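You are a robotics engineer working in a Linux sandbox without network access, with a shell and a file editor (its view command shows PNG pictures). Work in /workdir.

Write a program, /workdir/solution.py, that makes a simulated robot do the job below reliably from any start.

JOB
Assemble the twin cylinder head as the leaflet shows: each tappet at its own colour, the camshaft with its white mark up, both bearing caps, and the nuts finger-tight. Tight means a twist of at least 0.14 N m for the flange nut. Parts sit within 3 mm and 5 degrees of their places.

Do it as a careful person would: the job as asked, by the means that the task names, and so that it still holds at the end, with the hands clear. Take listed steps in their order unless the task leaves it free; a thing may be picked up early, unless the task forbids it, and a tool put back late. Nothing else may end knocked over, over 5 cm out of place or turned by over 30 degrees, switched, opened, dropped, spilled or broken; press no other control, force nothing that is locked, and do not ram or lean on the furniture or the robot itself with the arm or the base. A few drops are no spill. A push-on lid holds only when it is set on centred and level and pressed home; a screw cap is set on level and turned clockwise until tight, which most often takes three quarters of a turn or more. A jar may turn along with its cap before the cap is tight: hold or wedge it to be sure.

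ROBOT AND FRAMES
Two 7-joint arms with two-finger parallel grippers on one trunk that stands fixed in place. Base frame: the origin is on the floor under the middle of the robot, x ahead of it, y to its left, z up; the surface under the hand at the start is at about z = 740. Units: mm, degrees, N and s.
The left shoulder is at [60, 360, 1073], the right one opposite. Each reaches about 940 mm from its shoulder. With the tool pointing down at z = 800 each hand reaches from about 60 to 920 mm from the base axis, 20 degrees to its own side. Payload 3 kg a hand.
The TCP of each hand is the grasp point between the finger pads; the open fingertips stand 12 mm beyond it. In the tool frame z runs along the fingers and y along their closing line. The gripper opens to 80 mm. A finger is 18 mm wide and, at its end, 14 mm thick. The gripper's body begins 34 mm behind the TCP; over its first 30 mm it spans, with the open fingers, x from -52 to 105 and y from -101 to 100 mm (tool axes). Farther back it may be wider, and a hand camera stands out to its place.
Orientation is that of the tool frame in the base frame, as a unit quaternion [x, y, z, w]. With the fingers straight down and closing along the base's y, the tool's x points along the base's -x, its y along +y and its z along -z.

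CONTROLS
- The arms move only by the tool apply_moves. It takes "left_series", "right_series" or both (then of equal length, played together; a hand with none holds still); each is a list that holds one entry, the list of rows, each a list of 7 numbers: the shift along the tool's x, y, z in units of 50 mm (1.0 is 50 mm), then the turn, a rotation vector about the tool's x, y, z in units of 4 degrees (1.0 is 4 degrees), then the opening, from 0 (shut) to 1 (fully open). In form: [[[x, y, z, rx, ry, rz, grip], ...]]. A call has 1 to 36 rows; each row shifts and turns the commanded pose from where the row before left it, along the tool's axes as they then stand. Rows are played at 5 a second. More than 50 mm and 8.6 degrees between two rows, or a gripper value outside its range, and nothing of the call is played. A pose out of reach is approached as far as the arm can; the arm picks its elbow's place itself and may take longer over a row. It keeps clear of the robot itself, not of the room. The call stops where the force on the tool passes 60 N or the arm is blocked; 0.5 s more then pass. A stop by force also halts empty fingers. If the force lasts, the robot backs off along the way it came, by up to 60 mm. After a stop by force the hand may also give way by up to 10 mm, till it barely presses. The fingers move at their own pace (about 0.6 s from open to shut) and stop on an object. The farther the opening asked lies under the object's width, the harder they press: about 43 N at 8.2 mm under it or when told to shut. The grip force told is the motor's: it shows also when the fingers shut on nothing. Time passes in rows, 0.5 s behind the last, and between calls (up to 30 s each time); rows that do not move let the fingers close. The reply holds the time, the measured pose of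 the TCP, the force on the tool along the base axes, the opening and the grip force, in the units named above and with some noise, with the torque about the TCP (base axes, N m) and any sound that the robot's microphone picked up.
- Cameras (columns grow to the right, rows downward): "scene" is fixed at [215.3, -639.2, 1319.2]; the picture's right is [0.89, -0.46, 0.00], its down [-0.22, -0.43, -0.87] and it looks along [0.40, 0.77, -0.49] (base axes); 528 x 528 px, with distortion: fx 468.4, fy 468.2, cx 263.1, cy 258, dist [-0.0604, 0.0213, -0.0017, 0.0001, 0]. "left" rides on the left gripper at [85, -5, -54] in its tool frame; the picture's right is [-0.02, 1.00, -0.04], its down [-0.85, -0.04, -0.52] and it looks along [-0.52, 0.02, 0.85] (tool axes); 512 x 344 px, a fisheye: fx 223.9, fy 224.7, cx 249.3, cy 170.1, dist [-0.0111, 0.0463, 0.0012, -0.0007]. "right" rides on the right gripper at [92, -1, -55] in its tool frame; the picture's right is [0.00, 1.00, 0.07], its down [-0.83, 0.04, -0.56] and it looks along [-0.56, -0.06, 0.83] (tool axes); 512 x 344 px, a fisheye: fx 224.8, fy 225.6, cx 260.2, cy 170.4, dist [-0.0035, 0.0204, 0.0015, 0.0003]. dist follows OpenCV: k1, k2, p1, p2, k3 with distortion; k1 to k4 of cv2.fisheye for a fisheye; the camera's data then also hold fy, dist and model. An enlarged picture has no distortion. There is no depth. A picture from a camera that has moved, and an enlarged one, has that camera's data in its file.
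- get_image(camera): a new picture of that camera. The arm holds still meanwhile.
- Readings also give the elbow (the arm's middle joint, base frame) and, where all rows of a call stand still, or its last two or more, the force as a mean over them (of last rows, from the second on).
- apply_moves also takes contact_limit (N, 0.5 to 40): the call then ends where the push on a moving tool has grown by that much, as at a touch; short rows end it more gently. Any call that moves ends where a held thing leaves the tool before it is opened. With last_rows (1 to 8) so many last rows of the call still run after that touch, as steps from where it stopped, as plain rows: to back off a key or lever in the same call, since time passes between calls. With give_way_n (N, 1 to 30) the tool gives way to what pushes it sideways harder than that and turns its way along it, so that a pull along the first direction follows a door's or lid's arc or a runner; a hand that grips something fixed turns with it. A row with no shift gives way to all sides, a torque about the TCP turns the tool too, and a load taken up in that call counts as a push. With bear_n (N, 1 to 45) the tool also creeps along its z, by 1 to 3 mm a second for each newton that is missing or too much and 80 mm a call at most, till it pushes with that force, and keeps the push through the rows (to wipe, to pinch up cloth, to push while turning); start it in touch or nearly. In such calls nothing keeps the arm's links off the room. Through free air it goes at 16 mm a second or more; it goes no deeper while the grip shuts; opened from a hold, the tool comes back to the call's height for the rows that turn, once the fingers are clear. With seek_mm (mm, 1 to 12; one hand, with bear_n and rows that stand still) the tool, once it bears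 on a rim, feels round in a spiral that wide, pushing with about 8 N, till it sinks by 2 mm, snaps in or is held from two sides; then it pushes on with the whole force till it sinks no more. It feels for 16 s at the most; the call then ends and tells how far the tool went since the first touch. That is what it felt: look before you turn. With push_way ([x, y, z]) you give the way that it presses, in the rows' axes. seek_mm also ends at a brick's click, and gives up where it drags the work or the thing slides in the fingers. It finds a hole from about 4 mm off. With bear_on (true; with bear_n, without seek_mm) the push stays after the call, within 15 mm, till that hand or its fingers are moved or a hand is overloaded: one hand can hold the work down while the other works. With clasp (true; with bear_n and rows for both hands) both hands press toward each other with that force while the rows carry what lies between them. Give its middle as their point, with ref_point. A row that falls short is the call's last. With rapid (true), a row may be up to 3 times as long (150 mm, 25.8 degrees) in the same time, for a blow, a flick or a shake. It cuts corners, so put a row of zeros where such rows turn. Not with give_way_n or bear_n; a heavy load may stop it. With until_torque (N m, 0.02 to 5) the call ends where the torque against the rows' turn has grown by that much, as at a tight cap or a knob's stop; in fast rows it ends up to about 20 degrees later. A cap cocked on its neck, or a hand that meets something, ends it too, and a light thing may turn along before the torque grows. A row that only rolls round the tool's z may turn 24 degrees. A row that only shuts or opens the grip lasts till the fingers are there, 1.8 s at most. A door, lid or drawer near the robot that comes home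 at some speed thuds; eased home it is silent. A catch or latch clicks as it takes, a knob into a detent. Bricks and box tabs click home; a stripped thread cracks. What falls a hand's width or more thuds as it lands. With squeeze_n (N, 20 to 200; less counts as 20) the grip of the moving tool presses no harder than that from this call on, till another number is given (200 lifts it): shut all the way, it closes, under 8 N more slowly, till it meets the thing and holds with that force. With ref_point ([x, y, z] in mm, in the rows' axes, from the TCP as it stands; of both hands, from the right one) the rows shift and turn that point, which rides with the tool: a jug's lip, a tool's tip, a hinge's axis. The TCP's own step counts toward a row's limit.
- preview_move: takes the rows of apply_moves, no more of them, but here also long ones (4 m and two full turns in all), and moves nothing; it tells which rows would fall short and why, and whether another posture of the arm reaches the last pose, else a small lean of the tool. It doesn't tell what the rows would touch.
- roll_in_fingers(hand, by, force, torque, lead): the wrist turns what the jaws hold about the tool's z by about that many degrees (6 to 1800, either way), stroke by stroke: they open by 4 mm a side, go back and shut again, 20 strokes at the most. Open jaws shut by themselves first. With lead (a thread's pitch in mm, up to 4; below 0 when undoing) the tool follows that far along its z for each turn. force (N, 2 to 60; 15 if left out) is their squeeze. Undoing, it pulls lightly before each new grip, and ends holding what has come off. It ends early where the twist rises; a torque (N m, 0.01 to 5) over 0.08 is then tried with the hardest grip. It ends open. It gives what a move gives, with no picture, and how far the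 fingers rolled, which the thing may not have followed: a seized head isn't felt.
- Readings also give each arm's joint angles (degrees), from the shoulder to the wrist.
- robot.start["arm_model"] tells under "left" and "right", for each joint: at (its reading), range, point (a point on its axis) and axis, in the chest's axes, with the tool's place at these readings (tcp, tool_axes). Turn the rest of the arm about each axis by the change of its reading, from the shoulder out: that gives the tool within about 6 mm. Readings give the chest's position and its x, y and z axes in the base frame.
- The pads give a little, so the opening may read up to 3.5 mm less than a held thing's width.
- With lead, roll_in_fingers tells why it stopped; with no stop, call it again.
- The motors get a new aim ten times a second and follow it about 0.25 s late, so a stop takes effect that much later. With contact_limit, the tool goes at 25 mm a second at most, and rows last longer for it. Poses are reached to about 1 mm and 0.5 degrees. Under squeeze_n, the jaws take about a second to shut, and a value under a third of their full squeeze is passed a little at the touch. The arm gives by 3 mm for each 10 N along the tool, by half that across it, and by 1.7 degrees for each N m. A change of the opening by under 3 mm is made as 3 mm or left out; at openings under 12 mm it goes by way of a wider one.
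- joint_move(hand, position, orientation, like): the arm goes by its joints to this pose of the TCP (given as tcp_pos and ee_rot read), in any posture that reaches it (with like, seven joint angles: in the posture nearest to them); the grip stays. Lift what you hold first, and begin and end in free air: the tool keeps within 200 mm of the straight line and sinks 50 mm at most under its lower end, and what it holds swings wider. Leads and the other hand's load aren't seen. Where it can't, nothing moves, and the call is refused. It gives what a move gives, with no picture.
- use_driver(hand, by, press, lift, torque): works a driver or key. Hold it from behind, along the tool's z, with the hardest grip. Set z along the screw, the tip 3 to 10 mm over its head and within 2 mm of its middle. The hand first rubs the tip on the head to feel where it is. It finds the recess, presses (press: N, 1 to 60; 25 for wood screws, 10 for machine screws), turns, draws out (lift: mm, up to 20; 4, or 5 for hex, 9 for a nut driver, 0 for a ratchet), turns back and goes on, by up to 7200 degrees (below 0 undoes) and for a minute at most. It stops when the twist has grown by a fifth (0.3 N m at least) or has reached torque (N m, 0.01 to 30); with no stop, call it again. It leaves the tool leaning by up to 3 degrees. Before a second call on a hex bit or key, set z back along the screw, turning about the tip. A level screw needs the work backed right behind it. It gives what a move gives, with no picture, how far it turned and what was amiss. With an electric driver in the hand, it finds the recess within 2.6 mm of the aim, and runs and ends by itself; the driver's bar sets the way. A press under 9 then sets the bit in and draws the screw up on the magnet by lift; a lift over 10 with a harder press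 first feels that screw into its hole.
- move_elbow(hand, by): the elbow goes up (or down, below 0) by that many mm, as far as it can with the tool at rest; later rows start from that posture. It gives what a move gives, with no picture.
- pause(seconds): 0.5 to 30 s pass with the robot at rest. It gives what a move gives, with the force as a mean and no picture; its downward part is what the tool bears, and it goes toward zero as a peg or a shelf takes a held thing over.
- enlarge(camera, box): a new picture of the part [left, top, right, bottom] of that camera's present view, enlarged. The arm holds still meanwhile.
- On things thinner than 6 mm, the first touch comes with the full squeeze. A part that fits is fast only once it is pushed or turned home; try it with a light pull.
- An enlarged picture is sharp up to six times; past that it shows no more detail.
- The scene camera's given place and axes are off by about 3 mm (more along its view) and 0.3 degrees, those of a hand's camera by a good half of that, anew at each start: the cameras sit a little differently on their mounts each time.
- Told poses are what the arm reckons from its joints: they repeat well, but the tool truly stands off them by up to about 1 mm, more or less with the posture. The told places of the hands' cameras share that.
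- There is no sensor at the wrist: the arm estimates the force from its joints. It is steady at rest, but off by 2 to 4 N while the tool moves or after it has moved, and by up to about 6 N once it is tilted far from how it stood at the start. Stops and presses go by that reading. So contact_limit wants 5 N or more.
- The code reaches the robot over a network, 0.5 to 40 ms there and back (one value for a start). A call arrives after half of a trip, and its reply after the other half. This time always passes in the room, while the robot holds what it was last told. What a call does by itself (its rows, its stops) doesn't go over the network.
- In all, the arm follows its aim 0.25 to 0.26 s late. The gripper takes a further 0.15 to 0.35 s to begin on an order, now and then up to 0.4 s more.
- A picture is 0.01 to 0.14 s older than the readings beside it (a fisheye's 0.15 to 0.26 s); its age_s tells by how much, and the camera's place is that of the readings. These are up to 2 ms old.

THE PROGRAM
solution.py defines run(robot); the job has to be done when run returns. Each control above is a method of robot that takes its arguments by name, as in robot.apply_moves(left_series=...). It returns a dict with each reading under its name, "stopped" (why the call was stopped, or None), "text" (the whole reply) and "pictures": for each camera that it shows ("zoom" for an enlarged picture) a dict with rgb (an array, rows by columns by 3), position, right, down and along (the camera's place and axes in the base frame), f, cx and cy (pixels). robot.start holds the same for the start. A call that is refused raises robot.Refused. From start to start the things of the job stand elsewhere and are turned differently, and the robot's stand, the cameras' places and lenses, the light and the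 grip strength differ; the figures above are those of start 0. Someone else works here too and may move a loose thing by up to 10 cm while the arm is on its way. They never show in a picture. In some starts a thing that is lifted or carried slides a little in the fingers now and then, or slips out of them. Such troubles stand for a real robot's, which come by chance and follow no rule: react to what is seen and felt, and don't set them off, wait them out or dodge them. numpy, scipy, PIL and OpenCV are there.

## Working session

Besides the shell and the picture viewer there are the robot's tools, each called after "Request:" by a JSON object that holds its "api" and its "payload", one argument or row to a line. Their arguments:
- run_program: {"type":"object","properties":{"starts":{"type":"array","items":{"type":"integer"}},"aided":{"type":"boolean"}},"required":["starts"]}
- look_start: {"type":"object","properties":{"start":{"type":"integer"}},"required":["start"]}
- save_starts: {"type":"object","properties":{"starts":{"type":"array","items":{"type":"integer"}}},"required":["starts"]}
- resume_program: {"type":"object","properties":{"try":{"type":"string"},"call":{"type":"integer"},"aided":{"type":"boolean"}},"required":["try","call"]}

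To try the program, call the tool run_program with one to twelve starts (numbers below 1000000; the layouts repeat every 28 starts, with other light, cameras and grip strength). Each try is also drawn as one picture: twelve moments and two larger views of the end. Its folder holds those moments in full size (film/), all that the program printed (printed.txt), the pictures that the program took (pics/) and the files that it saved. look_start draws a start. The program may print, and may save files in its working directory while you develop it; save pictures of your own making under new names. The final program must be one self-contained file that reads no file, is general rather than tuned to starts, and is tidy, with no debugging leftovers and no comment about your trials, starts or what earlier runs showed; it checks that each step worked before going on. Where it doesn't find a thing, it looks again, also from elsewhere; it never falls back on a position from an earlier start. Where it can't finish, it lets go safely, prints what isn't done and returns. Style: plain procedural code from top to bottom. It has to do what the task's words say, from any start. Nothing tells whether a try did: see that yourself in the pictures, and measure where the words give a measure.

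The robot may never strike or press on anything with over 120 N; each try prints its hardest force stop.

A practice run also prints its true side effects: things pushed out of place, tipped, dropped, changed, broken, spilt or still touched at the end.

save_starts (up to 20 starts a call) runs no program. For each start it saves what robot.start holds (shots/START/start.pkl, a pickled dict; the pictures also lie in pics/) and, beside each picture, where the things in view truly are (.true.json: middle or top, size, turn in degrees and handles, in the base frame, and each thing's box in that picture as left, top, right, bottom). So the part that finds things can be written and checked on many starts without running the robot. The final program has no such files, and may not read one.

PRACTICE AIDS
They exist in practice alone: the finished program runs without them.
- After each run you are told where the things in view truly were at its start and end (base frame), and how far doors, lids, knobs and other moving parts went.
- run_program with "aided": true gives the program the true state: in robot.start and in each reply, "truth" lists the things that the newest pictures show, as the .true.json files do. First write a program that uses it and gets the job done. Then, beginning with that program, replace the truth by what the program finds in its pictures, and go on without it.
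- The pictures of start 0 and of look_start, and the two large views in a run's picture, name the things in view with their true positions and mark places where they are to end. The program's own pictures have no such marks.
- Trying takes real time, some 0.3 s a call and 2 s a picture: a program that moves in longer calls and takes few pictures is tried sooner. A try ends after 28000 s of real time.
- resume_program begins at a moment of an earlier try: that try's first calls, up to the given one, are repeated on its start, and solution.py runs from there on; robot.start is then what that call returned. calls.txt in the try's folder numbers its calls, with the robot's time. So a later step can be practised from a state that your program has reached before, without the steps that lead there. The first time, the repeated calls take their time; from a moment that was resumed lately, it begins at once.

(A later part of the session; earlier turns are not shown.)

```bash
cd /workdir && wc -l src/*.py && cat src/a_geometry.py src/b_models.py
```

```text
   93 src/a_geometry.py
  204 src/b_models.py
  204 src/c_vision.py
  360 src/d_finding.py
  294 src/e_motion.py
  209 src/f_survey.py
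  159 src/g_plan.py
  339 src/h_handle.py
   81 src/z_run.py
 1943 total
"""Assemble the twin cylinder head: tappets, camshaft, bearing caps, nuts.

Things are found by laying the edges of small solid models over the pictures of the hand
cameras. Each part is measured where it lies, again in the fingers and once more in its
seat; one that is lost on the way is looked for anew. The job itself stands at the end.
Lengths are in mm, angles in degrees, poses are 4 x 4 matrices.
"""
import itertools
from types import SimpleNamespace

import cv2
import numpy as np
from scipy import ndimage
from scipy.spatial import ConvexHull
from scipy.spatial.transform import Rotation

# ---------------------------------------------------------------- geometry

UP = np.array([0.0, 0.0, 1.0])


def unit(v):
    return v / (np.linalg.norm(v, axis=-1, keepdims=True) + 1e-12)


def wrap(angle, period=360):
    return (angle + period / 2) % period - period / 2


def frame(position=(0, 0, 0), yaw=0, pitch=0, roll=0):
    pose = np.eye(4)
    pose[:3, :3] = Rotation.from_euler("ZYX", [yaw, pitch, roll], degrees=True).as_matrix()
    pose[:3, 3] = position
    return pose


def apply(pose, points):
    return np.asarray(points, float) @ pose[:3, :3].T + pose[:3, 3]


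def inverse(pose):
    return np.linalg.inv(pose)


def shifted(pose, by):
    pose = pose.copy()
    pose[:3, 3] += by
    return pose


def at_height(pose, z):
    return shifted(pose, (z - pose[2, 3]) * UP)


def end_for_end(pose):
    """The pose after half a turn about the vertical."""
    return frame(pose[:3, 3], 180) @ frame(-pose[:3, 3]) @ pose


def heading(pose):
    return np.degrees(np.arctan2(pose[1, 0], pose[0, 0]))


def angle_between(a, b):
    return np.degrees(np.arccos(np.clip(unit(a) @ unit(b), -1, 1)))


def turn_between(a, b):
    return np.degrees(np.arccos(np.clip((np.sum(a[:3, :3] * b[:3, :3]) - 1) / 2, -1, 1)))


def distance(a, b):
    return np.linalg.norm(a[:3, 3] - b[:3, 3])


def magnified(pose, factor, centre):
    """The pose, and the scale that it carries, blown up about a centre."""
    return frame(centre) @ np.diag([factor, factor, factor, 1]) @ frame(-centre) @ pose


def blend(start, goal, part):
    """The pose that lies this part of the way from start to goal."""
    turn = Rotation.from_matrix(start[:3, :3].T @ goal[:3, :3]).as_rotvec()
    pose = shifted(start, part * (goal - start)[:3, 3])
    pose[:3, :3] = start[:3, :3] @ Rotation.from_rotvec(part * turn).as_matrix()
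    return pose


def tool_frame(position, yaw=0, pitch=0, roll=0):
    """A hand with its fingers down; pitch leans it about the closing line, camera up."""
    return frame(position, yaw, 0, roll) @ frame(pitch=pitch + 180)


# ---------------------------------------------------------------- models
# Sizes are nominal; the scale of the whole set is measured on the head.
# The head's frame lies on the table: x runs along the bores, y away from the colour patches.

COLOURS = ("red", "yellow", "green", "blue")
BORE_X = (-60, -20, 20, 60)
SADDLE_X, STUD_Y = 95, 28
PLATE_Z, FLOOR_Z, RIM_Z, BORE_Z, SADDLE_Z, STUD_Z = 6, 77, 89.1, 92, 116.7, 150.4
TAPPET_HEIGHT, CAP_HEIGHT, NUT_HEIGHT, REST_Z = 26, 18, 14, 32
SHAFT_MIDDLE = np.array([-14.0, 0.0, 0.0])


def ring(radius, z, x=0, y=0, count=32, phase=0):
    a = np.radians(phase + np.arange(count) * 360 / count)
    return np.c_[x + radius * np.cos(a), y + radius * np.sin(a), np.full(count, z)]


def lathe(profile, x=0, y=0, count=32):
    """Points of a turned body, from pairs of radius and height."""
    return np.vstack([ring(radius, z, x, y, count) for radius, z in profile])


def block(xs, ys, zs):
    return np.array(list(itertools.product(xs, ys, zs)), float)


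def lattice(xs, ys, zs, step):
    axes = [np.linspace(low, high, 1 + int(np.ceil(abs(high - low) / step))) for low, high in (xs, ys, zs)]
    return np.stack(np.meshgrid(*axes, indexing="ij"), -1)


def line_samples(a, b, step, normals, crisp, darker=(0, 0, 0), sunk=0):
    """Rows of: point, tangent, two face normals, way to the darker side, crisp, sunk."""
    a, b = np.array(a, float), np.array(b, float)
    count = max(1, round(np.linalg.norm(b - a) / step))
    return [np.r_[a + (b - a) * (i + 0.5) / count, unit(b - a), normals[0], normals[1],
                  darker, crisp, sunk] for i in range(count)]


def marking(corners, normal, step, dark=0, sunk=0, closed=True):
    """An outline on a face; dark is 1 if its inside is darker and -1 if it is lighter."""
    corners = np.array(corners, float)
    rows = []
    for a, b in zip(corners, np.roll(corners, -1, 0)[:None if closed else -1]):
        inward = corners.mean(0) - (a + b) / 2
        rows += line_samples(a, b, step, (normal, normal), 1, dark * unit(inward), sunk)
    return rows


def build(clouds, step, markings=(), plain=()):
    """A model of convex solids; the plain ones only hide things and give no edges."""
    rows, solids = list(markings), []
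    for index, cloud in enumerate(list(clouds) + list(plain)):
        hull = ConvexHull(cloud)
        solids.append({"planes": np.unique(hull.equations.round(4), axis=0),
                       "corners": cloud[hull.vertices]})
        if index >= len(clouds):
            continue
        for face, others in enumerate(hull.neighbors):
            for k, other in enumerate(others):
                normals = hull.equations[[face, other], :3]
                a, b = cloud[np.delete(hull.simplices[face], k)]
                bend = normals[0] @ normals[1]
                if face < other and bend < 0.9995:
                    rows += line_samples(a, b, step, normals, bend < 0.85)
    return {"solids": solids, "edges": np.array(rows),
            "corners": np.vstack([solid["corners"] for solid in solids])}


def scaled(model, scale):
    edges = model["edges"].copy()
    edges[:, :3] *= scale
    solids = [{"planes": solid["planes"] * [1, 1, 1, scale], "corners": solid["corners"] * scale}
              for solid in model["solids"]]
    return {"solids": solids, "edges": edges, "corners": model["corners"] * scale}


def tappet_model():
    top = TAPPET_HEIGHT / 2
    body = lathe([(13.9, -top), (14.95, 1.05 - top), (14.95, top - 0.7), (14.3, top)])
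    return build([body], 3, marking(ring(12.8, top + 0.1), UP, 3))


def nut_model():
    top = NUT_HEIGHT / 2
    hexagon = np.vstack([lathe([(7.5, 2 - top), (7.5, top - 1.3)], count=6), ring(6.2, top, count=24)])
    flange = lathe([(8.75, -top), (8.75, 1.4 - top), (8.2, 2 - top)], count=24)
    holes = (marking(ring(4.35, top - 0.65, count=24), UP, 2, 1, 0.65)
             + marking(ring(4.35, 0.65 - top, count=24), -UP, 2, 1, 0.65))
    return build([hexagon, flange], 2, holes)


def cap_model():
    top = CAP_HEIGHT / 2
    profile = [(10, -top), (10, top - 1.4), (8.6, top)]
    bosses = [lathe(profile, y=y, count=24) for y in (-STUD_Y, STUD_Y)]
    marks = [edge for edge in build(bosses, 3)["edges"] if abs(edge[1]) > STUD_Y]
    for y, side in itertools.product((-STUD_Y, STUD_Y), (-1, 1)):
        marks += marking(ring(4.4, side * (top - 1.5), y=y, count=20), side * UP, 3, 1, 1.5)
    a = np.radians(np.arange(0, 181, 15))
    for side in (-1, 1):
        across = np.array([side, 0.0, 0.0])
        arch = np.c_[np.full(len(a), side * 10), 12.3 * np.cos(a), 12.3 * np.sin(a) - top]
        marks += marking(arch, across, 3, closed=False)
        marks += line_samples((side * 10, -STUD_Y, top), (side * 10, STUD_Y, top), 3, (across, UP), 1)
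        marks += line_samples((-10, side * 12.3, -top), (10, side * 12.3, -top), 3, (-UP, -UP), 1)
        for end in (-1, 1):
            marks += line_samples((side * 10, end * 12.3, -top), (side * 10, end * STUD_Y, -top),
                                  3, (across, -UP), 1)
    return build([], 3, marks, bosses + [block((-10, 10), (-STUD_Y, STUD_Y), (-top, top))])


def camshaft_model():
    """x runs along the shaft, away from the disc; the white mark is up."""
    profiles = [[(10.4, -130), (10.4, 110.5), (9, 112)],
                [(19, -140), (20.8, -138), (20.8, -132), (19, -130)]]
    profiles += [[(11.9, x - 9.5), (11.9, x + 9.5)] for x in (-SADDLE_X, SADDLE_X)]
    profiles += [[(13.7, x - 3.2), (15.2, x - 1.7), (15.2, x + 1.7), (13.7, x + 3.2)]
                 for x in (-SADDLE_X - 14.5, -SADDLE_X + 14.5)]
    clouds = [lathe(profile, count=24)[:, [2, 0, 1]] for profile in profiles]
    lobe = np.vstack([lathe([(radius, -6.15), (radius, 6.15)], y=lift, count=24)
                      for radius, lift in ((13.4, 0), (11.2, 8.8))])[:, [2, 0, 1]]
    clouds += [apply(frame((x, 0, 0), roll=roll), lobe) for x, roll in zip(BORE_X, (77, -31, 31, -77))]
    mark = [(-140, -3.2, 20.9), (-129.6, -3.2, 20.9), (-129.6, 3.2, 20.9), (-140, 3.2, 20.9)]
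    return build(clouds, 4, marking(mark, UP, 1.5, -1))


def rest_model():
    """The camshaft's wooden rest."""
    clouds = [block((-110, 110), (-22, 22), (0, 6))]
    for x, side in itertools.product((-SADDLE_X, SADDLE_X), (-1, 1)):
        section = [(0, 6), (22, 6), (22, 30.7), (15.7, 30.7), (0, 15)]
        clouds.append(np.array([(x + dx, side * y, z) for dx in (-8, 8) for y, z in section], float))
    return build(clouds, 5)


def head_model():
    plate = block((-150, 150), (-85, 85), (0, PLATE_Z))
    marks, clouds = marking(plate[[1, 3, 7, 5]], UP, 12), []
    plain = [plate, block((-115, 115), (-62, 62), (PLATE_Z, FLOOR_Z)), block((-70, 70), (-68, 68), (28, 68))]
    plain += [block((x - 4, x + 4), (-82, 82), (44, 52)) for x in (-63, -17, 17, 63)]
    for side in (-1, 1):
        plain += [block((-115, 115), (side * 55, side * 62), (FLOOR_Z, RIM_Z)),
                  block((side * 109, side * 115), (-62, 62), (FLOOR_Z, RIM_Z))]
        plain += [lathe([(6, PLATE_Z), (6, PLATE_Z + 5)], side * 140, y, 6) for y in (-75, 75)]
    for x in BORE_X:
        plain.append(lathe([(20, FLOOR_Z), (20, BORE_Z)], x, count=16))
        marks += marking(ring(20, BORE_Z, x), UP, 5, -1) + marking(ring(15.15, BORE_Z - 1.4, x), UP, 5, 1, 1.4)
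        marks += marking([(x - 11, -61, RIM_Z), (x - 11, -54.5, RIM_Z), (x + 11, -54.5, RIM_Z),
                          (x + 11, -61, RIM_Z)], UP, 2.5, closed=False)
    for x, y in itertools.product((-78, 0, 78), (-43, 43)):
        marks += marking(ring(4.2, FLOOR_Z + 0.8, x, y, 20), UP, 3, 1)
    for x, side in itertools.product((-SADDLE_X, SADDLE_X), (-1, 1)):
        clouds += [block((x - 10.1, x + 10.1), (side * 12.1, side * 38), (FLOOR_Z, SADDLE_Z)),
                   lathe([(3.8, SADDLE_Z), (3.8, STUD_Z - 1.5), (2.9, STUD_Z)], x, side * STUD_Y, 16)]
        plain.append(block((x - 10, x + 10), (0, side * 13), (FLOOR_Z, SADDLE_Z - 12)))
    return build(clouds, 4, marks, plain)


def leaflet_model(margin=0):
    """A wedge that holds the leaflet and its stand, from the middle of its foot."""
    section = [(1 - margin, 0), (154, 265 + margin), (160 + margin, 265 + margin), (195 + margin, 0)]
    wedge = np.array([(side * (210 + margin), y, z) for side in (-1, 1) for y, z in section], float)
    sheet = [(-210, 0, 1), (210, 0, 1), (210, 148.5, 258), (-210, 148.5, 258)]
    return build([], 8, marking(sheet, (0, -0.87, 0.5), 8, -1), [wedge])


def finger_model(gap):
    """Both fingers and the palm in the tool's frame, with the edges of the black pads."""
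    front, back = np.array([1.0, 0, 0]), np.array([0, 0, -1.0])
    marks, plain = [], [block((-24, 24), (-101, 101), (-100, -34))]
    for side in (-1, 1):
        y = side * (gap / 2 + np.array([0, 8.2, 9.5, 15, 18, 26]))
        plain += [block((-9, 9), y[[0, 3]], (-5, 12)),
                  np.vstack([block((-9, 9), y[[1, 3]], (-5,)), block((-10, 10), y[[4, 5]], (-21,))]),
                  block((-10, 10), y[[3, 5]], (-34, -21))]
        marks += line_samples((9, y[2], -4), (9, y[2], 8), 0.7, (front, front), 1, (0, -side, 0))
        marks += line_samples((8, y[1], -5), (-7, y[1], -5), 1.5, (back, back), 1, (0, -side, 0), 0.3)
        marks += line_samples((9, y[0] + side, -5), (9, y[1] - side, -5), 0.4, (front, front), 1, back)
    return build([], 1, marks, plain)


def shell(xs, ys, zs, step):
    """Points on the faces of a box."""
    points = lattice(xs, ys, zs, step)
    inner = np.zeros(points.shape[:3], bool)
    inner[1:-1, 1:-1, 1:-1] = True
    return points[~inner]


def hand_points(camera, gap):
    """Points all over the fingers, palm, wrist and camera, in the tool's frame."""
    finger = np.vstack([shell((-9, 9), (1, 15), (-5, 12), 4), shell((-10, 10), (13, 21), (-13, -13), 4),
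                        shell((-10, 10), (15, 26), (-30, -21), 5)]) + (0, gap / 2, 0)
    return np.vstack([finger, finger * (1, -1, 1),
                      shell((-22, 22), (-102, 102), (-40, -34), 6),
                      shell((-26, 26), (-102, 102), (-62, -50), 12),
                      shell((-32, 32), (-104, 104), (-100, -75), 13),
                      shell((-54, -32), (-22, 22), (-84, -39), 7),
                      shell((-17, 25), (-18, 18), (-36, 9), 7) + camera,
                      shell((35, 75), (-15, 15), (-135, -85), 15),
                      lathe([(46, -105), (50, -130), (65, -155), (70, -200), (70, -260)], count=24)])
```

```bash
cd /workdir && cat src/c_vision.py src/d_finding.py
```

```text
# ---------------------------------------------------------------- pictures and edges


def make_view(shot):
    """A picture with its camera's pose and its log colours; screens are the known things that may hide others."""
    view = {key: shot[key] for key in ("rgb", "f", "cx", "cy")}
    view["fy"] = shot.get("fy", shot["f"])
    view["fisheye"] = shot["dist"] if shot.get("model") == "fisheye" else None
    view["pose"] = np.eye(4)
    view["pose"][:3] = np.transpose([shot[key] for key in ("right", "down", "along", "position")])
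    rgb = np.asarray(shot["rgb"], np.float32)
    view["log"] = np.log(rgb + 0.25 * float(np.median(rgb)) + 6)
    view["screens"] = []
    return view


def project(view, points):
    p = (np.asarray(points, float) - view["pose"][:3, 3]) @ view["pose"][:3, :3]
    if view["fisheye"] is None:
        factor = 1 / np.maximum(p[..., 2], 1.0)
    else:
        radius = np.hypot(p[..., 0], p[..., 1]) + 1e-9
        theta = np.arctan2(radius, p[..., 2])
        factor = theta * np.polyval(np.r_[view["fisheye"][::-1], 1], np.minimum(theta, 1.6) ** 2) / radius
    return np.stack([view["cx"] + view["f"] * factor * p[..., 0],
                     view["cy"] + view["fy"] * factor * p[..., 1]], -1)


def on_level(view, pixels, z):
    """Where the rays through pixels of an enlarged picture meet a level plane."""
    flat = (np.asarray(pixels, float) - (view["cx"], view["cy"])) / (view["f"], view["fy"])
    rays = np.concatenate([flat, np.ones_like(flat[..., :1])], -1) @ view["pose"][:3, :3].T
    eye = view["pose"][:3, 3]
    return eye + rays * (z - eye[2]) / np.minimum(rays[..., 2:], -1e-3)


def level_under(view, z):
    """For every pixel, its point on a level plane."""
    return on_level(view, np.stack(np.indices(view["rgb"].shape[:2])[::-1], -1), z)


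def in_picture(view, points, border=2):
    pixels = project(view, points)
    size = np.array(view["rgb"].shape[1::-1])
    return ((pixels >= border) & (pixels <= size - 1 - border)).all(-1)


def sample(view, points, image=None):
    """The picture's log colours at points of the room."""
    pixels = project(view, points).astype(np.float32)
    grid = pixels.reshape(pixels.shape[0], -1, 2)
    values = cv2.remap(view["log"] if image is None else image, grid, None, cv2.INTER_LINEAR,
                       borderMode=cv2.BORDER_REPLICATE)
    return values.reshape(pixels.shape[:-1] + (-1,))


def pixel_size(view, point):
    """How many mm a pixel spans at this point."""
    across = unit(np.cross(point - view["pose"][:3, 3], view["pose"][:3, 1]))
    return 1 / np.linalg.norm(project(view, point + across) - project(view, point))


def hidden(model, points, eye, margin=0.0):
    """Which points the model hides from the eye, all in the model's frame."""
    result = np.zeros(len(points), bool)
    rays = unit(eye - points)
    for solid in model["solids"]:
        normals, offsets = solid["planes"][:, :3], solid["planes"][:, 3]
        rate = rays @ normals.T + 1e-9
        cross = -(points @ normals.T + offsets - margin) / rate
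        enter = np.where(rate < 0, cross, 0).max(1)
        leave = np.where(rate > 0, cross, 1e9).min(1)
        result |= (np.maximum(enter, 0) < leave) & (enter < np.linalg.norm(eye - points, axis=1))
    return result


def in_sight(view, points):
    """Which points are in the picture and not behind the fingers or a known thing."""
    seen = in_picture(view, points)
    for model, pose in view["screens"]:
        back = inverse(pose)
        seen[seen] = ~hidden(model, apply(back, points[seen]), apply(back, view["pose"][:3, 3]))
    return seen


def visible_edges(model, pose, view, screened=True):
    """Points on the edges that the view shows, their tangents, normals and polarity."""
    eye = view["pose"][:3, 3]
    local_eye = apply(inverse(pose), eye)
    rows = model["edges"]
    sight = unit(local_eye - rows[:, :3])
    first, second = (np.sum(rows[:, k:k + 3] * sight, 1) for k in (6, 9))
    outline = (first > 0) != (second > 0)
    rows = rows[outline | ((rows[:, 15] > 0) & (np.minimum(first, second) > 0.12))]
    lifted = rows[:, :3] + unit(rows[:, 6:9] + rows[:, 9:12]) * (0.15 + rows[:, 16:17])
    keep = ~hidden(model, lifted, local_eye)
    if screened:
        keep[keep] = in_sight(view, apply(pose, lifted[keep]))
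    rows = rows[keep]
    points, tangents = apply(pose, rows[:, :3]), unit(rows[:, 3:6] @ pose[:3, :3].T)
    sight = unit(eye - points)
    normals = np.cross(tangents, sight)
    keep = np.linalg.norm(normals, axis=1) > 0.3
    normals = unit(normals)
    polarity = -np.sign(np.sum(rows[:, 12:15] @ pose[:3, :3].T * normals, 1).round(2))
    return points[keep], np.cross(sight, normals)[keep], normals[keep], polarity[keep]


def edge_peaks(model, pose, view, reach):
    """For each model edge point, the picture's edges across it: offsets and strengths."""
    points, tangents, normals, polarity = visible_edges(model, pose, view)
    if len(points) < 3:
        return None
    pixel = pixel_size(view, points.mean(0))
    step = max(0.8 * pixel, reach / 24)
    half = int(np.ceil(reach / step)) + 3
    across = np.arange(-half, half + 1) * step
    along = np.arange(-2, 3) * step
    patch = sample(view, points[:, None, None] + across[:, None, None] * normals[:, None, None]
                   + along[:, None] * tangents[:, None, None])
    rise = ndimage.gaussian_filter1d(patch.mean(2), 1.2, 1, order=1, mode="nearest")
    slope = np.tensordot(patch, np.arange(-2, 3) / 10, (2, 0))
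    askew = np.mean(ndimage.gaussian_filter1d(slope, 1.2, 1) ** 2, 2)
    size = np.sqrt(np.mean(rise ** 2, 2))
    strength = size ** 2 / (size ** 2 + 5 * askew + 0.018 ** 2) * (1 - 0.25 * np.exp(-size / 0.08))
    strength *= rise.mean(2) * polarity[:, None] >= 0
    before, here, after = size[:, :-2], size[:, 1:-1], size[:, 2:]
    strength = strength[:, 1:-1] * ((here > before) & (here >= after))
    offset = across[1:-1] + step * np.clip(
        0.5 * (after - before) / np.maximum(2 * here - before - after, 1e-6), -1, 1)
    best = np.argsort(-strength, 1)[:, :5]
    return (points, normals, np.take_along_axis(offset, best, 1), np.take_along_axis(strength, best, 1),
            np.full(len(points), max(0.2, 0.7 * pixel)))


def fit(model, pose, views, slack, reaches=(3, 1.5), axes=np.eye(3), pivot=None):
    """Move the model onto the views' edges; gives the pose and how well it lies, 0 to 1.

    slack tells how far the pose may be off: three shifts and three turns along the
    given axes, and the relative scale.
    """
    slack = np.r_[slack[:3], np.radians(slack[3:6]), slack[6] if len(slack) > 6 else 0]
    total, score = np.zeros(7), 0.0
    for reach in reaches:
        found = [peaks for peaks in (edge_peaks(model, pose, view, reach) for view in views) if peaks]
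        if not found:
            return pose, 0.0
        points, normals, offsets, strengths, floor = (np.concatenate(column) for column in zip(*found))
        centre = pose[:3, 3] if pivot is None else pivot
        arm = points - centre
        jacobian = np.c_[normals @ axes, np.cross(arm, normals) @ axes, np.sum(arm * normals, 1)] * slack
        change, index = np.zeros(7), np.arange(len(points))
        for width in reach * np.array([0.7, 0.5, 0.35, 0.25, 0.17, 0.12]):
            width = np.maximum(width, floor)
            miss = offsets - (jacobian @ change)[:, None]
            likely = strengths * np.exp(-0.5 * (miss / width[:, None]) ** 2)
            best = likely.argmax(1)
            weighted = jacobian.T * (0.2 * likely[index, best] / width ** 2)
            change = np.linalg.solve(weighted @ jacobian + np.eye(7), weighted @ offsets[index, best] - total)
        miss = offsets - (jacobian @ change)[:, None]
        likely = strengths * np.exp(-0.5 * (miss / (1.5 * floor[:, None])) ** 2)
        score = likely.max(1).sum() / (len(points) + 5)
        total += change
        change = change * slack
        motion = np.eye(4)
        motion[:3, :3] = Rotation.from_rotvec(axes @ change[3:6]).as_matrix() * (1 + change[6])
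        motion[:3, 3] = centre + axes @ change[:3] - motion[:3, :3] @ centre
        pose = motion @ pose
    return pose, score


def scan(model, poses, view, cell, radius, ignored=None):
    """Slide the model from each pose over a level, in steps of a cell; gives (match, pose), best first."""
    if not poses:
        return []
    factor = min(1.0, pixel_size(view, poses[0][:3, 3]) / cell)
    image = cv2.resize(view["log"], None, fx=factor, fy=factor, interpolation=cv2.INTER_AREA)
    rise = (ndimage.gaussian_filter(image, (0.8, 0.8, 0), (0, 1, 0))
            + 1j * ndimage.gaussian_filter(image, (0.8, 0.8, 0), (1, 0, 0)))
    field = np.mean(rise ** 2, 2) / (np.mean(abs(rise) ** 2, 2) + 0.04 ** 2)
    if ignored is not None:
        field *= 1 - cv2.resize(ignored.astype(np.float32), field.shape[::-1], interpolation=cv2.INTER_AREA)
    reach = int(np.ceil(radius / cell))
    field = np.pad(np.dstack([field.real, field.imag]), ((reach + 1,) * 2, (reach + 1,) * 2, (0, 0)))
    results = []
    for pose in poses:
        points, tangents, _, _ = visible_edges(model, pose, view, screened=False)
        seen = in_picture(view, points)
        if seen.sum() < 10:
            continue
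        pixels = project(view, points[seen])
        runs = unit(project(view, points[seen] + tangents[seen]) - pixels) @ [1, 1j]
        cells = np.round((pixels + 0.5) * factor - 0.5).astype(int)
        low, size = cells.min(0), np.ptp(cells, axis=0) + 1
        template = np.zeros((size[1], size[0], 2), np.float32)
        np.add.at(template, tuple((cells - low).T[::-1]), -np.c_[(runs ** 2).real, (runs ** 2).imag])
        window = field[low[1] + 1:, low[0] + 1:][:size[1] + 2 * reach, :size[0] + 2 * reach]
        _, match, _, at = cv2.minMaxLoc(cv2.matchTemplate(window.astype(np.float32), template, cv2.TM_CCORR))
        middle = points[seen].mean(0)
        moved = on_level(view, project(view, middle) + (np.array(at) - reach) / factor, middle[2])
        results.append((match / (seen.sum() + 0.3 * (~seen).sum() + 5), shifted(pose, moved - middle)))
    return sorted(results, key=lambda result: -result[0])


# ---------------------------------------------------------------- finding things in pictures

LEAST_SCORE = {"tappet": 0.39, "camshaft": 0.3, "cap": 0.41, "nut": 0.34}
HUES = {"red": 0, "yellow": 50, "green": 135, "blue": 220}


def colour_match(rgb, colour):
    """How well pixels show one of the four marking colours, from 0 to 1."""
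    pixels = np.asarray(rgb, np.float32)
    hue, saturation, value = cv2.cvtColor(pixels.reshape(-1, 1, 3), cv2.COLOR_RGB2HSV)[:, 0].T
    width = 22 if colour in ("red", "yellow") else 40
    match = (np.exp(-(wrap(hue - HUES[colour]) / width) ** 4) * np.clip((saturation - 0.15) / 0.25, 0, 1)
             * np.clip(value * saturation / 20, 0, 1))
    return match.reshape(pixels.shape[:-1])


def colour_at(view, points):
    """The marking colour that shows best at these points, and how well."""
    rgb = sample(view, points, view["rgb"])
    matches = [colour_match(rgb, colour).mean() for colour in COLOURS]
    return COLOURS[np.argmax(matches)], max(matches)


def patch_points(x):
    """Points on the colour patch beside the bore at x."""
    return block(x + np.arange(-6, 7, 3), (-59, -57), (RIM_Z,))


def head_guesses(view, table):
    """Poses of the head that would explain a row of the four colours, the likeliest first."""
    maps = {colour: cv2.GaussianBlur(colour_match(view["rgb"], colour), (0, 0), 2.5) for colour in COLOURS}
    spots = []
    for colour in ("green", "blue"):
        _, _, stats, centres = cv2.connectedComponentsWithStats((maps[colour] > 0.2).astype(np.uint8))
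        spots.append(on_level(view, centres[(stats[:, 4] > 25) & (stats[:, 4] < 3000)], table + RIM_Z))
    patches = np.array([(x, -61, RIM_Z - 4) for x in BORE_X])
    guesses = []
    for green, blue in itertools.product(*spots):
        for order in itertools.permutations(COLOURS):
            along = (blue - green) / (BORE_X[order.index("blue")] - BORE_X[order.index("green")])
            scale = np.linalg.norm(along)
            if not 0.8 < scale < 1.2:
                continue
            pose = frame(yaw=np.degrees(np.arctan2(along[1], along[0]))) @ np.diag([scale] * 3 + [1])
            pose[:3, 3] = green - apply(pose, patches[order.index("green")])
            match = min(sample(view, apply(pose, [patch]), maps[colour]).item()
                        for patch, colour in zip(patches, order))
            if match > 0.15:
                guesses.append((match, pose))
    return [pose for _, pose in sorted(guesses, key=lambda guess: -guess[0])[:8]]


def find_head(model, view, table):
    """The head's pose, scale included, in one view, and how well it fits."""
    poses = [pose @ frame((0, -61, 0), yaw) @ np.diag([scale, scale, scale, 1]) @ frame((0, 61, 0))
             for pose in head_guesses(view, table) for yaw in (-4, 0, 4) for scale in (0.96, 1.04)]
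    fits = [fit(model, pose, [view], (5, 5, 0, 0, 0, 4, 0.05), (10, 6, 4, 3))
            for _, pose in scan(model, poses, view, 3, 15)[:3]]
    return max(fits, key=lambda result: result[1], default=(None, 0.0))


def resting(model, pose, level):
    """The pose lowered or raised until the model touches the level."""
    return shifted(pose, UP * (level - apply(pose, model["corners"])[:, 2].min()))


def ways_to_lie(kind):
    """For each face or edge that a small part can lie on, its turns about the vertical."""
    faces = {"tappet": [(0, 0, 15), (90, 0, 360), (180, 0, 15)],
             "nut": [(0, 0, 60), (100, 30, 360), (94, 0, 360), (180, 0, 60)],
             "cap": [(0, 0, 180), (90, 0, 180), (180, 0, 180), (270, 0, 180)]}[kind]
    return [[frame(yaw=yaw, pitch=pitch) @ frame(yaw=spin) for yaw in range(0, turn, 6 if kind == "cap" else 15)]
            for pitch, spin, turn in faces]


def silhouette(view, things, grow=0):
    """The pixels that these models cover."""
    mask = np.zeros(view["rgb"].shape[:2], np.uint8)
    for model, pose in things:
        for solid in model["solids"]:
            pixels = np.clip(project(view, apply(pose, solid["corners"])), -2e4, 2e4)
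            cv2.fillConvexPoly(mask, cv2.convexHull(pixels.round().astype(np.int32)), 1)
    return cv2.dilate(mask, disc(grow)) > 0


def disc(radius):
    return cv2.getStructuringElement(cv2.MORPH_ELLIPSE, (2 * round(radius) + 1,) * 2)


def tappet_end(model, pose, view):
    """The colour on the end of a tappet that faces the camera, and whether the pose has that as its top."""
    facing = unit(view["pose"][:3, 3] - pose[:3, 3]) @ pose[:3, 2]
    end = np.sign(facing) * model["corners"][:, 2].max()
    points = apply(pose, lathe([(5, end), (10, end)]))
    points = points[in_sight(view, points)]
    if abs(facing) < 0.17 or len(points) < 8:
        return None, None
    rgb = np.median(sample(view, points, view["rgb"]), 0) + 4
    hue, saturation, _ = cv2.cvtColor(np.float32([[rgb]]), cv2.COLOR_RGB2HSV)[0, 0]
    colour = min(COLOURS, key=lambda colour: abs(wrap(hue - HUES[colour])))
    return (colour if saturation > 0.38 else None), facing > 0


def tappet_colour(part, view):
    """The colour of a tappet that stands upright; in the shade of any other pose it is not to be trusted."""
    upright = part.kind == "tappet" and part.pose[2, 2] > 0.7
    return tappet_end(part.model, part.pose, view)[0] if upright else None


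def shines_lengthwise(model, pose, view):
    """Whether the side of a lying tappet shows the stripes of light that run along a polished cylinder."""
    radius, _, top = model["corners"].max(0)
    side = apply(pose, [ring(radius, z) for z in top * np.linspace(-0.6, 0.6, 5)])
    facing = unit(side[2] - pose[:3, 3]) @ unit(view["pose"][:3, 3] - pose[:3, 3]) > 0.45
    light = sample(view, side[:, facing])[..., 2]
    return light.mean(0).std() > max(0.15, 2 * light.mean(1).std())


def shows_proper_face(model, pose, view):
    """Whether a cap shows the even top or the shaded arch that this pose turns to the camera."""
    facing = unit(view["pose"][:3, 3] - pose[:3, 3]) @ pose[:3, 2]
    face = np.sign(facing) * model["corners"][:, 2].max()
    points = apply(pose, lattice((-5, 5), (-17, 17), (face, face), 2)[:, :, 0])
    if abs(facing) < 0.55 or not in_sight(view, points.reshape(-1, 3)).all():
        return True
    light = np.median(sample(view, points).mean(2), 0)
    return (abs(light[2:] - light[:-2]).max() > 0.3) == (facing < 0)


def looks_right(kind, model, pose, view):
    """Whether the colours agree: a gleaming brass nut, a grey cap, a bright tappet coloured on its top alone."""
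    if kind == "tappet":
        colour, top = tappet_end(model, pose, view)
        return top in (None, colour is not None) and (abs(pose[2, 2]) > 0.5 or shines_lengthwise(model, pose, view))
    rgb = view["rgb"][silhouette(view, [(model, pose)])]
    core = view["log"][silhouette(view, [(scaled(model, 0.7), pose)])]
    if len(core) < 10:
        return False
    brass = np.mean(colour_match(rgb, "yellow") * (rgb.min(1) < 0.55 * rgb.max(1)))
    if kind == "nut":
        return brass > 0.25 and core.mean(1).std() > 0.13
    return brass < 0.6 and (kind == "camshaft" or shows_proper_face(model, pose, view))


def weight_of_match(model, pose, view, score):
    """The length of the edges that a fit explains beyond chance, in mm."""
    points = visible_edges(model, pose, view)[0]
    cells = project(view, points) * pixel_size(view, pose[:3, 3]) // 3
    return 3 * len(np.unique(cells, axis=0)) * (score - 0.2)


def could_lie(model, pose, view):
    """Whether a part at this pose is mostly in sight and not inside a known thing."""
    seen, facing = (len(visible_edges(model, pose, view, screened)[0]) for screened in (True, False))
    return seen > 0.55 * facing and clearance(apply(pose, 0.5 * model["edges"][:, :3]), view["screens"]) > 0


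def settle(kind, model, start, view):
    """Fit a part from a pose in which it lies flat; it may turn out to be propped up on something."""
    tilt = 5 if rolls(kind, start) else 1
    pose, score = fit(model, start, [view], (2, 2, 1, tilt, tilt, 6), (2.5, 1.5, 1))
    if 0.22 < score < 0.55:
        propped, better = fit(model, pose, [view], (4, 4, 5, 10, 10, 6), (5, 3, 2, 1.5, 1))
        if better - 0.1 > score:
            return propped, better - 0.1
    return pose, score


def rolls(kind, pose):
    """Whether this is a round part lying on its side."""
    return kind in ("tappet", "nut") and abs(pose[2, 2]) < 0.5


def identify(models, view, spot, radius):
    """The small part that lies on the level of a spot and near it: its kind and pose, or None."""
    matches = []
    known = 0.7 * silhouette(view, view["screens"], 3)
    for kind, model in models.items():
        for turns in ways_to_lie(kind):
            poses = [resting(model, shifted(turn, spot), spot[2]) for turn in turns]
            best = [pose for _, pose in scan(model, poses, view, 1.2 if kind == "cap" else 0.8, radius, known)[:6]]
            for start in best + [end_for_end(pose) for pose in best] if rolls(kind, turns[0]) else best[:4]:
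                pose, score = settle(kind, model, start, view)
                if score > LEAST_SCORE[kind] and could_lie(model, pose, view) and looks_right(kind, model, pose, view):
                    matches.append((weight_of_match(model, pose, view, score), kind, pose))
    return max(matches, key=lambda match: match[0])[1:] if matches else None


def refit(part, pose, views, slack, axes=np.eye(3)):
    """A part's pose near the expected one, or None if it does not show there."""
    starts = [pose]
    for k, side in itertools.product(np.nonzero(np.array(slack) >= 2)[0], (-1.5, 1.5)):
        change = np.eye(6)[k] * side * slack[k]
        starts.append(shifted(pose, axes @ change[:3]))
        starts[-1][:3, :3] = Rotation.from_rotvec(axes @ change[3:], degrees=True).as_matrix() @ pose[:3, :3]
    best, found = LEAST_SCORE[part.kind], None
    for start, spin in itertools.product(starts, (0, -20, 20) if part.kind == "nut" else (0,)):
        fitted, score = fit(part.model, start @ frame(yaw=spin), views, slack, (4, 2, 1, 1), axes)
        if score > best:
            best, found = score + 0.02, fitted
    return found


def find_long_thing(model, view, spot, radius):
    """The pose of the camshaft or its rest, lying level near a spot, and how well it fits."""
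    poses = [frame(spot, yaw) for yaw in range(0, 360, 3)]
    fits = [fit(model, pose, [view], (5, 5, 1, 0, 0, 3), (6, 3, 2))
            for _, pose in scan(model, poses, view, 2, radius, 0.7 * silhouette(view, view["screens"], 2))[:8]]
    return max(fits, key=lambda result: result[1], default=(None, 0.0))


def find_mark(model, pose, view):
    """The roll from this pose of the camshaft at which its white mark shows, or None."""
    scale = model["corners"][:, 0].min() / -140
    rim = apply(pose, scale * np.array([ring(21.3, x, count=360, phase=90)[:, [2, 0, 1]] for x in (-137, -135, -133)]))
    light = sample(view, rim).min(2).mean(0)
    inside, left, right = (np.roll(ndimage.uniform_filter1d(light, size, mode="wrap"), by)
                           for size, by in ((13, 0), (3, 13), (3, -13)))
    facing = np.sum(unit(rim[1] - rim[1].mean(0)) * unit(view["pose"][:3, 3] - rim[1]), 1) > 0.4
    contrast = (inside - np.maximum(left, right)) * facing * in_sight(view, rim[1])
    return wrap(contrast.argmax()) if contrast.max() > 0.42 else None


def fit_camshaft(model, pose, view):
    """The camshaft's pose from a rough one that may be rolled or the wrong way round, and its score."""
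    starts = []
    for turn in (np.eye(4), frame(2 * SHAFT_MIDDLE, 180), frame(yaw=180)):
        poses = [pose @ turn @ frame(yaw=yaw, pitch=pitch, roll=roll)
                 for yaw in (-1.5, 1.5) for pitch in (-5, 0, 5) for roll in range(0, 360, 20)]
        starts += [start for _, start in scan(model, poses, view, 1.5, 25)[:4]]
    for _ in range(3):
        fits = [fit(model, start, [view], (3, 3, 6, 12, 4, 2), (5, 3, 2, 1.5), start[:3, :3]) for start in starts]
        pose, score = max(fits, key=lambda result: result[1], default=(pose, 0.0))
        mark = find_mark(model, pose, view)
        starts = [pose @ frame(roll=roll) for roll in (range(0, 360, 20) if mark is None else [mark])]
    return pose, score


# ---------------------------------------------------------------- the table top

CELL = 5
GRID = lattice((100, 1300), (-1100, 1100), (0, 0), CELL)[:, :, 0]


def on_grid(view, mask, table):
    """A picture's mask carried over to the cells of the table."""
    cells = GRID + table * UP
    return in_picture(view, cells) & (sample(view, cells, mask.astype(np.float32))[..., 0] > 0.5)


def roughness(image):
    return np.linalg.norm([ndimage.gaussian_filter(image, (1.2, 1.2, 0), order)
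                           for order in ((1, 0, 0), (0, 1, 0))], axis=(0, 3))


def bare_pixels(view, known):
    """The pixels that show nothing but table top, grown from points known to do so."""
    pixels = project(view, known[in_picture(view, known)]).round().astype(int)
    covered = silhouette(view, view["screens"], 1)
    seeds = tuple(pixels[~covered[pixels[:, 1], pixels[:, 0]]].T[::-1])
    if len(seeds[0]) < 20:
        return np.zeros_like(covered)
    tint = unit(cv2.GaussianBlur(view["rgb"].astype(np.float32), (0, 0), 1.2) + 4)
    table = unit(np.median(tint[seeds], 0))
    alike = np.linalg.norm(tint - table, axis=2) < max(0.06, 0.45 * np.linalg.norm(table - 3 ** -0.5))
    labels, _ = ndimage.label(ndimage.binary_opening(alike & ~covered & (roughness(view["log"]) < 0.06)))
    counts = np.bincount(labels[seeds], minlength=labels.max() + 1)
    return (labels > 0) & (counts[labels] > 10)


def odd_pixels(view, bare):
    """How much each pixel on the table differs from its top, where no known thing accounts for it."""
    top = np.zeros(bare.shape, np.uint8)
    if bare.any():
        cv2.fillConvexPoly(top, cv2.convexHull(cv2.findNonZero(bare.astype(np.uint8))), 1)
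    weight = cv2.GaussianBlur(bare.astype(np.float32), (0, 0), 12)[..., None]
    ground = cv2.GaussianBlur(view["log"] * bare[..., None], (0, 0), 12) / (weight + 1e-6)
    odd = np.minimum(np.linalg.norm(view["log"] - ground, axis=2), 0.8)
    return cv2.GaussianBlur(odd * ((top > 0) & ~bare & ~silhouette(view, view["screens"], 3)), (0, 0), 3.5)


def large_spots(view, odd, level):
    """The middles of the large odd patches, the largest first."""
    _, _, stats, centres = cv2.connectedComponentsWithStats((odd > 0.25).astype(np.uint8))
    order = 1 + np.argsort(-stats[1:, 4])
    return on_level(view, centres[order[stats[order, 4] > 1800]], level)


def small_spots(view, odd, level):
    """Points of the table where a small part may lie, the likeliest first."""
    rows, columns = np.nonzero((odd > 0.25) & (odd == ndimage.maximum_filter(odd, 15)))
    order = np.argsort(-odd[rows, columns])
    return on_level(view, np.c_[columns, rows][order], level + 10) - 10 * UP


def new_edges(view, earlier, level):
    """How strongly each pixel shows an edge that an earlier view from the same place lacks, from 0 to 1."""
    before = ndimage.maximum_filter(roughness(sample(earlier, level_under(view, level))), 5)
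    return np.clip((roughness(view["log"]) - 1.2 * before - 0.02) / 0.06, 0, 1)


def changed_spots(head, views, changes):
    """Points on and round the head where the views agree that something is new, the likeliest first."""
    points = apply(head, lattice((-172, 172), (-104, 104), (8, 160), 4))
    votes = [sample(view, points, cv2.GaussianBlur(change, (0, 0), 7))[..., 0] for view, change in zip(views, changes)]
    near = np.max(votes, 0) > 0.1
    seen = np.array([in_sight(view, points[near]) for view in views])
    points, agreed = points[near], np.sum(np.sqrt(np.array(votes)[:, near]) * seen, 0) / (seen.sum(0) + 0.7)
    spots = []
    while agreed.max(initial=0) > 0.2:
        spots.append(points[agreed.argmax()])
        agreed[np.linalg.norm(points - spots[-1], axis=1) < 28] = 0
    return spots


def all_turns(kind):
    """Orientations that cover every way in which a part can be caught."""
    spins = {"tappet": (0,), "nut": (0, 30), "cap": range(0, 180, 12)}[kind]
    return [frame(yaw=yaw, pitch=pitch) @ frame(yaw=spin) for pitch in range(0, 181, 15) for spin in spins
            for yaw in np.linspace(0, 360, 1 + int(23 * np.sin(np.radians(pitch))), endpoint=False)]


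def find_tumbled(kind, model, views, spot):
    """The pose of a part that lies anyhow near a spot, from two views, or None."""
    poses = [shifted(turn, spot) for turn in all_turns(kind)]
    cell, radius = (1.5, 30) if kind == "cap" else (1.0, 22)
    guesses, matches = [], []
    for view in views:
        fits = [fit(model, start, [view], (3, 3, 5, 8, 8, 8), (4, 2.5, 1.5, 1))
                for _, start in scan(model, poses, view, cell, radius, view["unchanged"])[:20]]
        for pose, _ in sorted(fits, key=lambda result: -weight_of_match(model, result[0], view, result[1]))[:6]:
            ray = unit((pose - view["pose"])[:3, 3])
            guesses.append(max((fit(model, shifted(pose, depth * ray), views, (3, 3, 5, 3, 3, 3), (3, 2, 1))
                                for depth in range(-18, 19, 6)), key=lambda result: result[1])[0])
    for pose in guesses + [guess @ frame(pitch=180) for guess in guesses]:
        scores = [fit(model, pose, [view], (1, 1, 1, 1, 1, 1), (2, 1, 1))[1] for view in views]
        weight = sum(weight_of_match(model, pose, view, score) for view, score in zip(views, scores)
                     if looks_right(kind, model, pose, view))
        if weight > 0 and np.mean(scores) > LEAST_SCORE[kind]:
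            matches.append((weight, pose))
    return max(matches, key=lambda match: match[0], default=(0, None))[1]


def find_leaflet(head, light):
    """The middle of the leaflet's foot: a long line behind the head where the white begins."""
    points = lattice((-550, 550), (60, 450), (0, 0), CELL)[:, :, 0]
    best, leaflet = 0.2, None
    for yaw in range(-40, 41, 2):
        pose = head @ frame(yaw=yaw)
        cells = (apply(pose, points) - GRID[0, 0])[..., :2] / CELL
        white = ndimage.map_coordinates(light * 1.0, np.moveaxis(cells, 2, 0), order=1)
        lines = ndimage.uniform_filter1d(ndimage.uniform_filter1d(white, 85, 0, mode="constant"), 15, 0)
        before = np.cumsum(lines, 1)
        match = (before[:, 6:] - 2.5 * before[:, :-6]) / 6
        i, j = np.unravel_index(match.argmax(), match.shape)
        if match[i, j] > best:
            best, leaflet = match[i, j], pose @ frame(points[i, j])
    return leaflet
```

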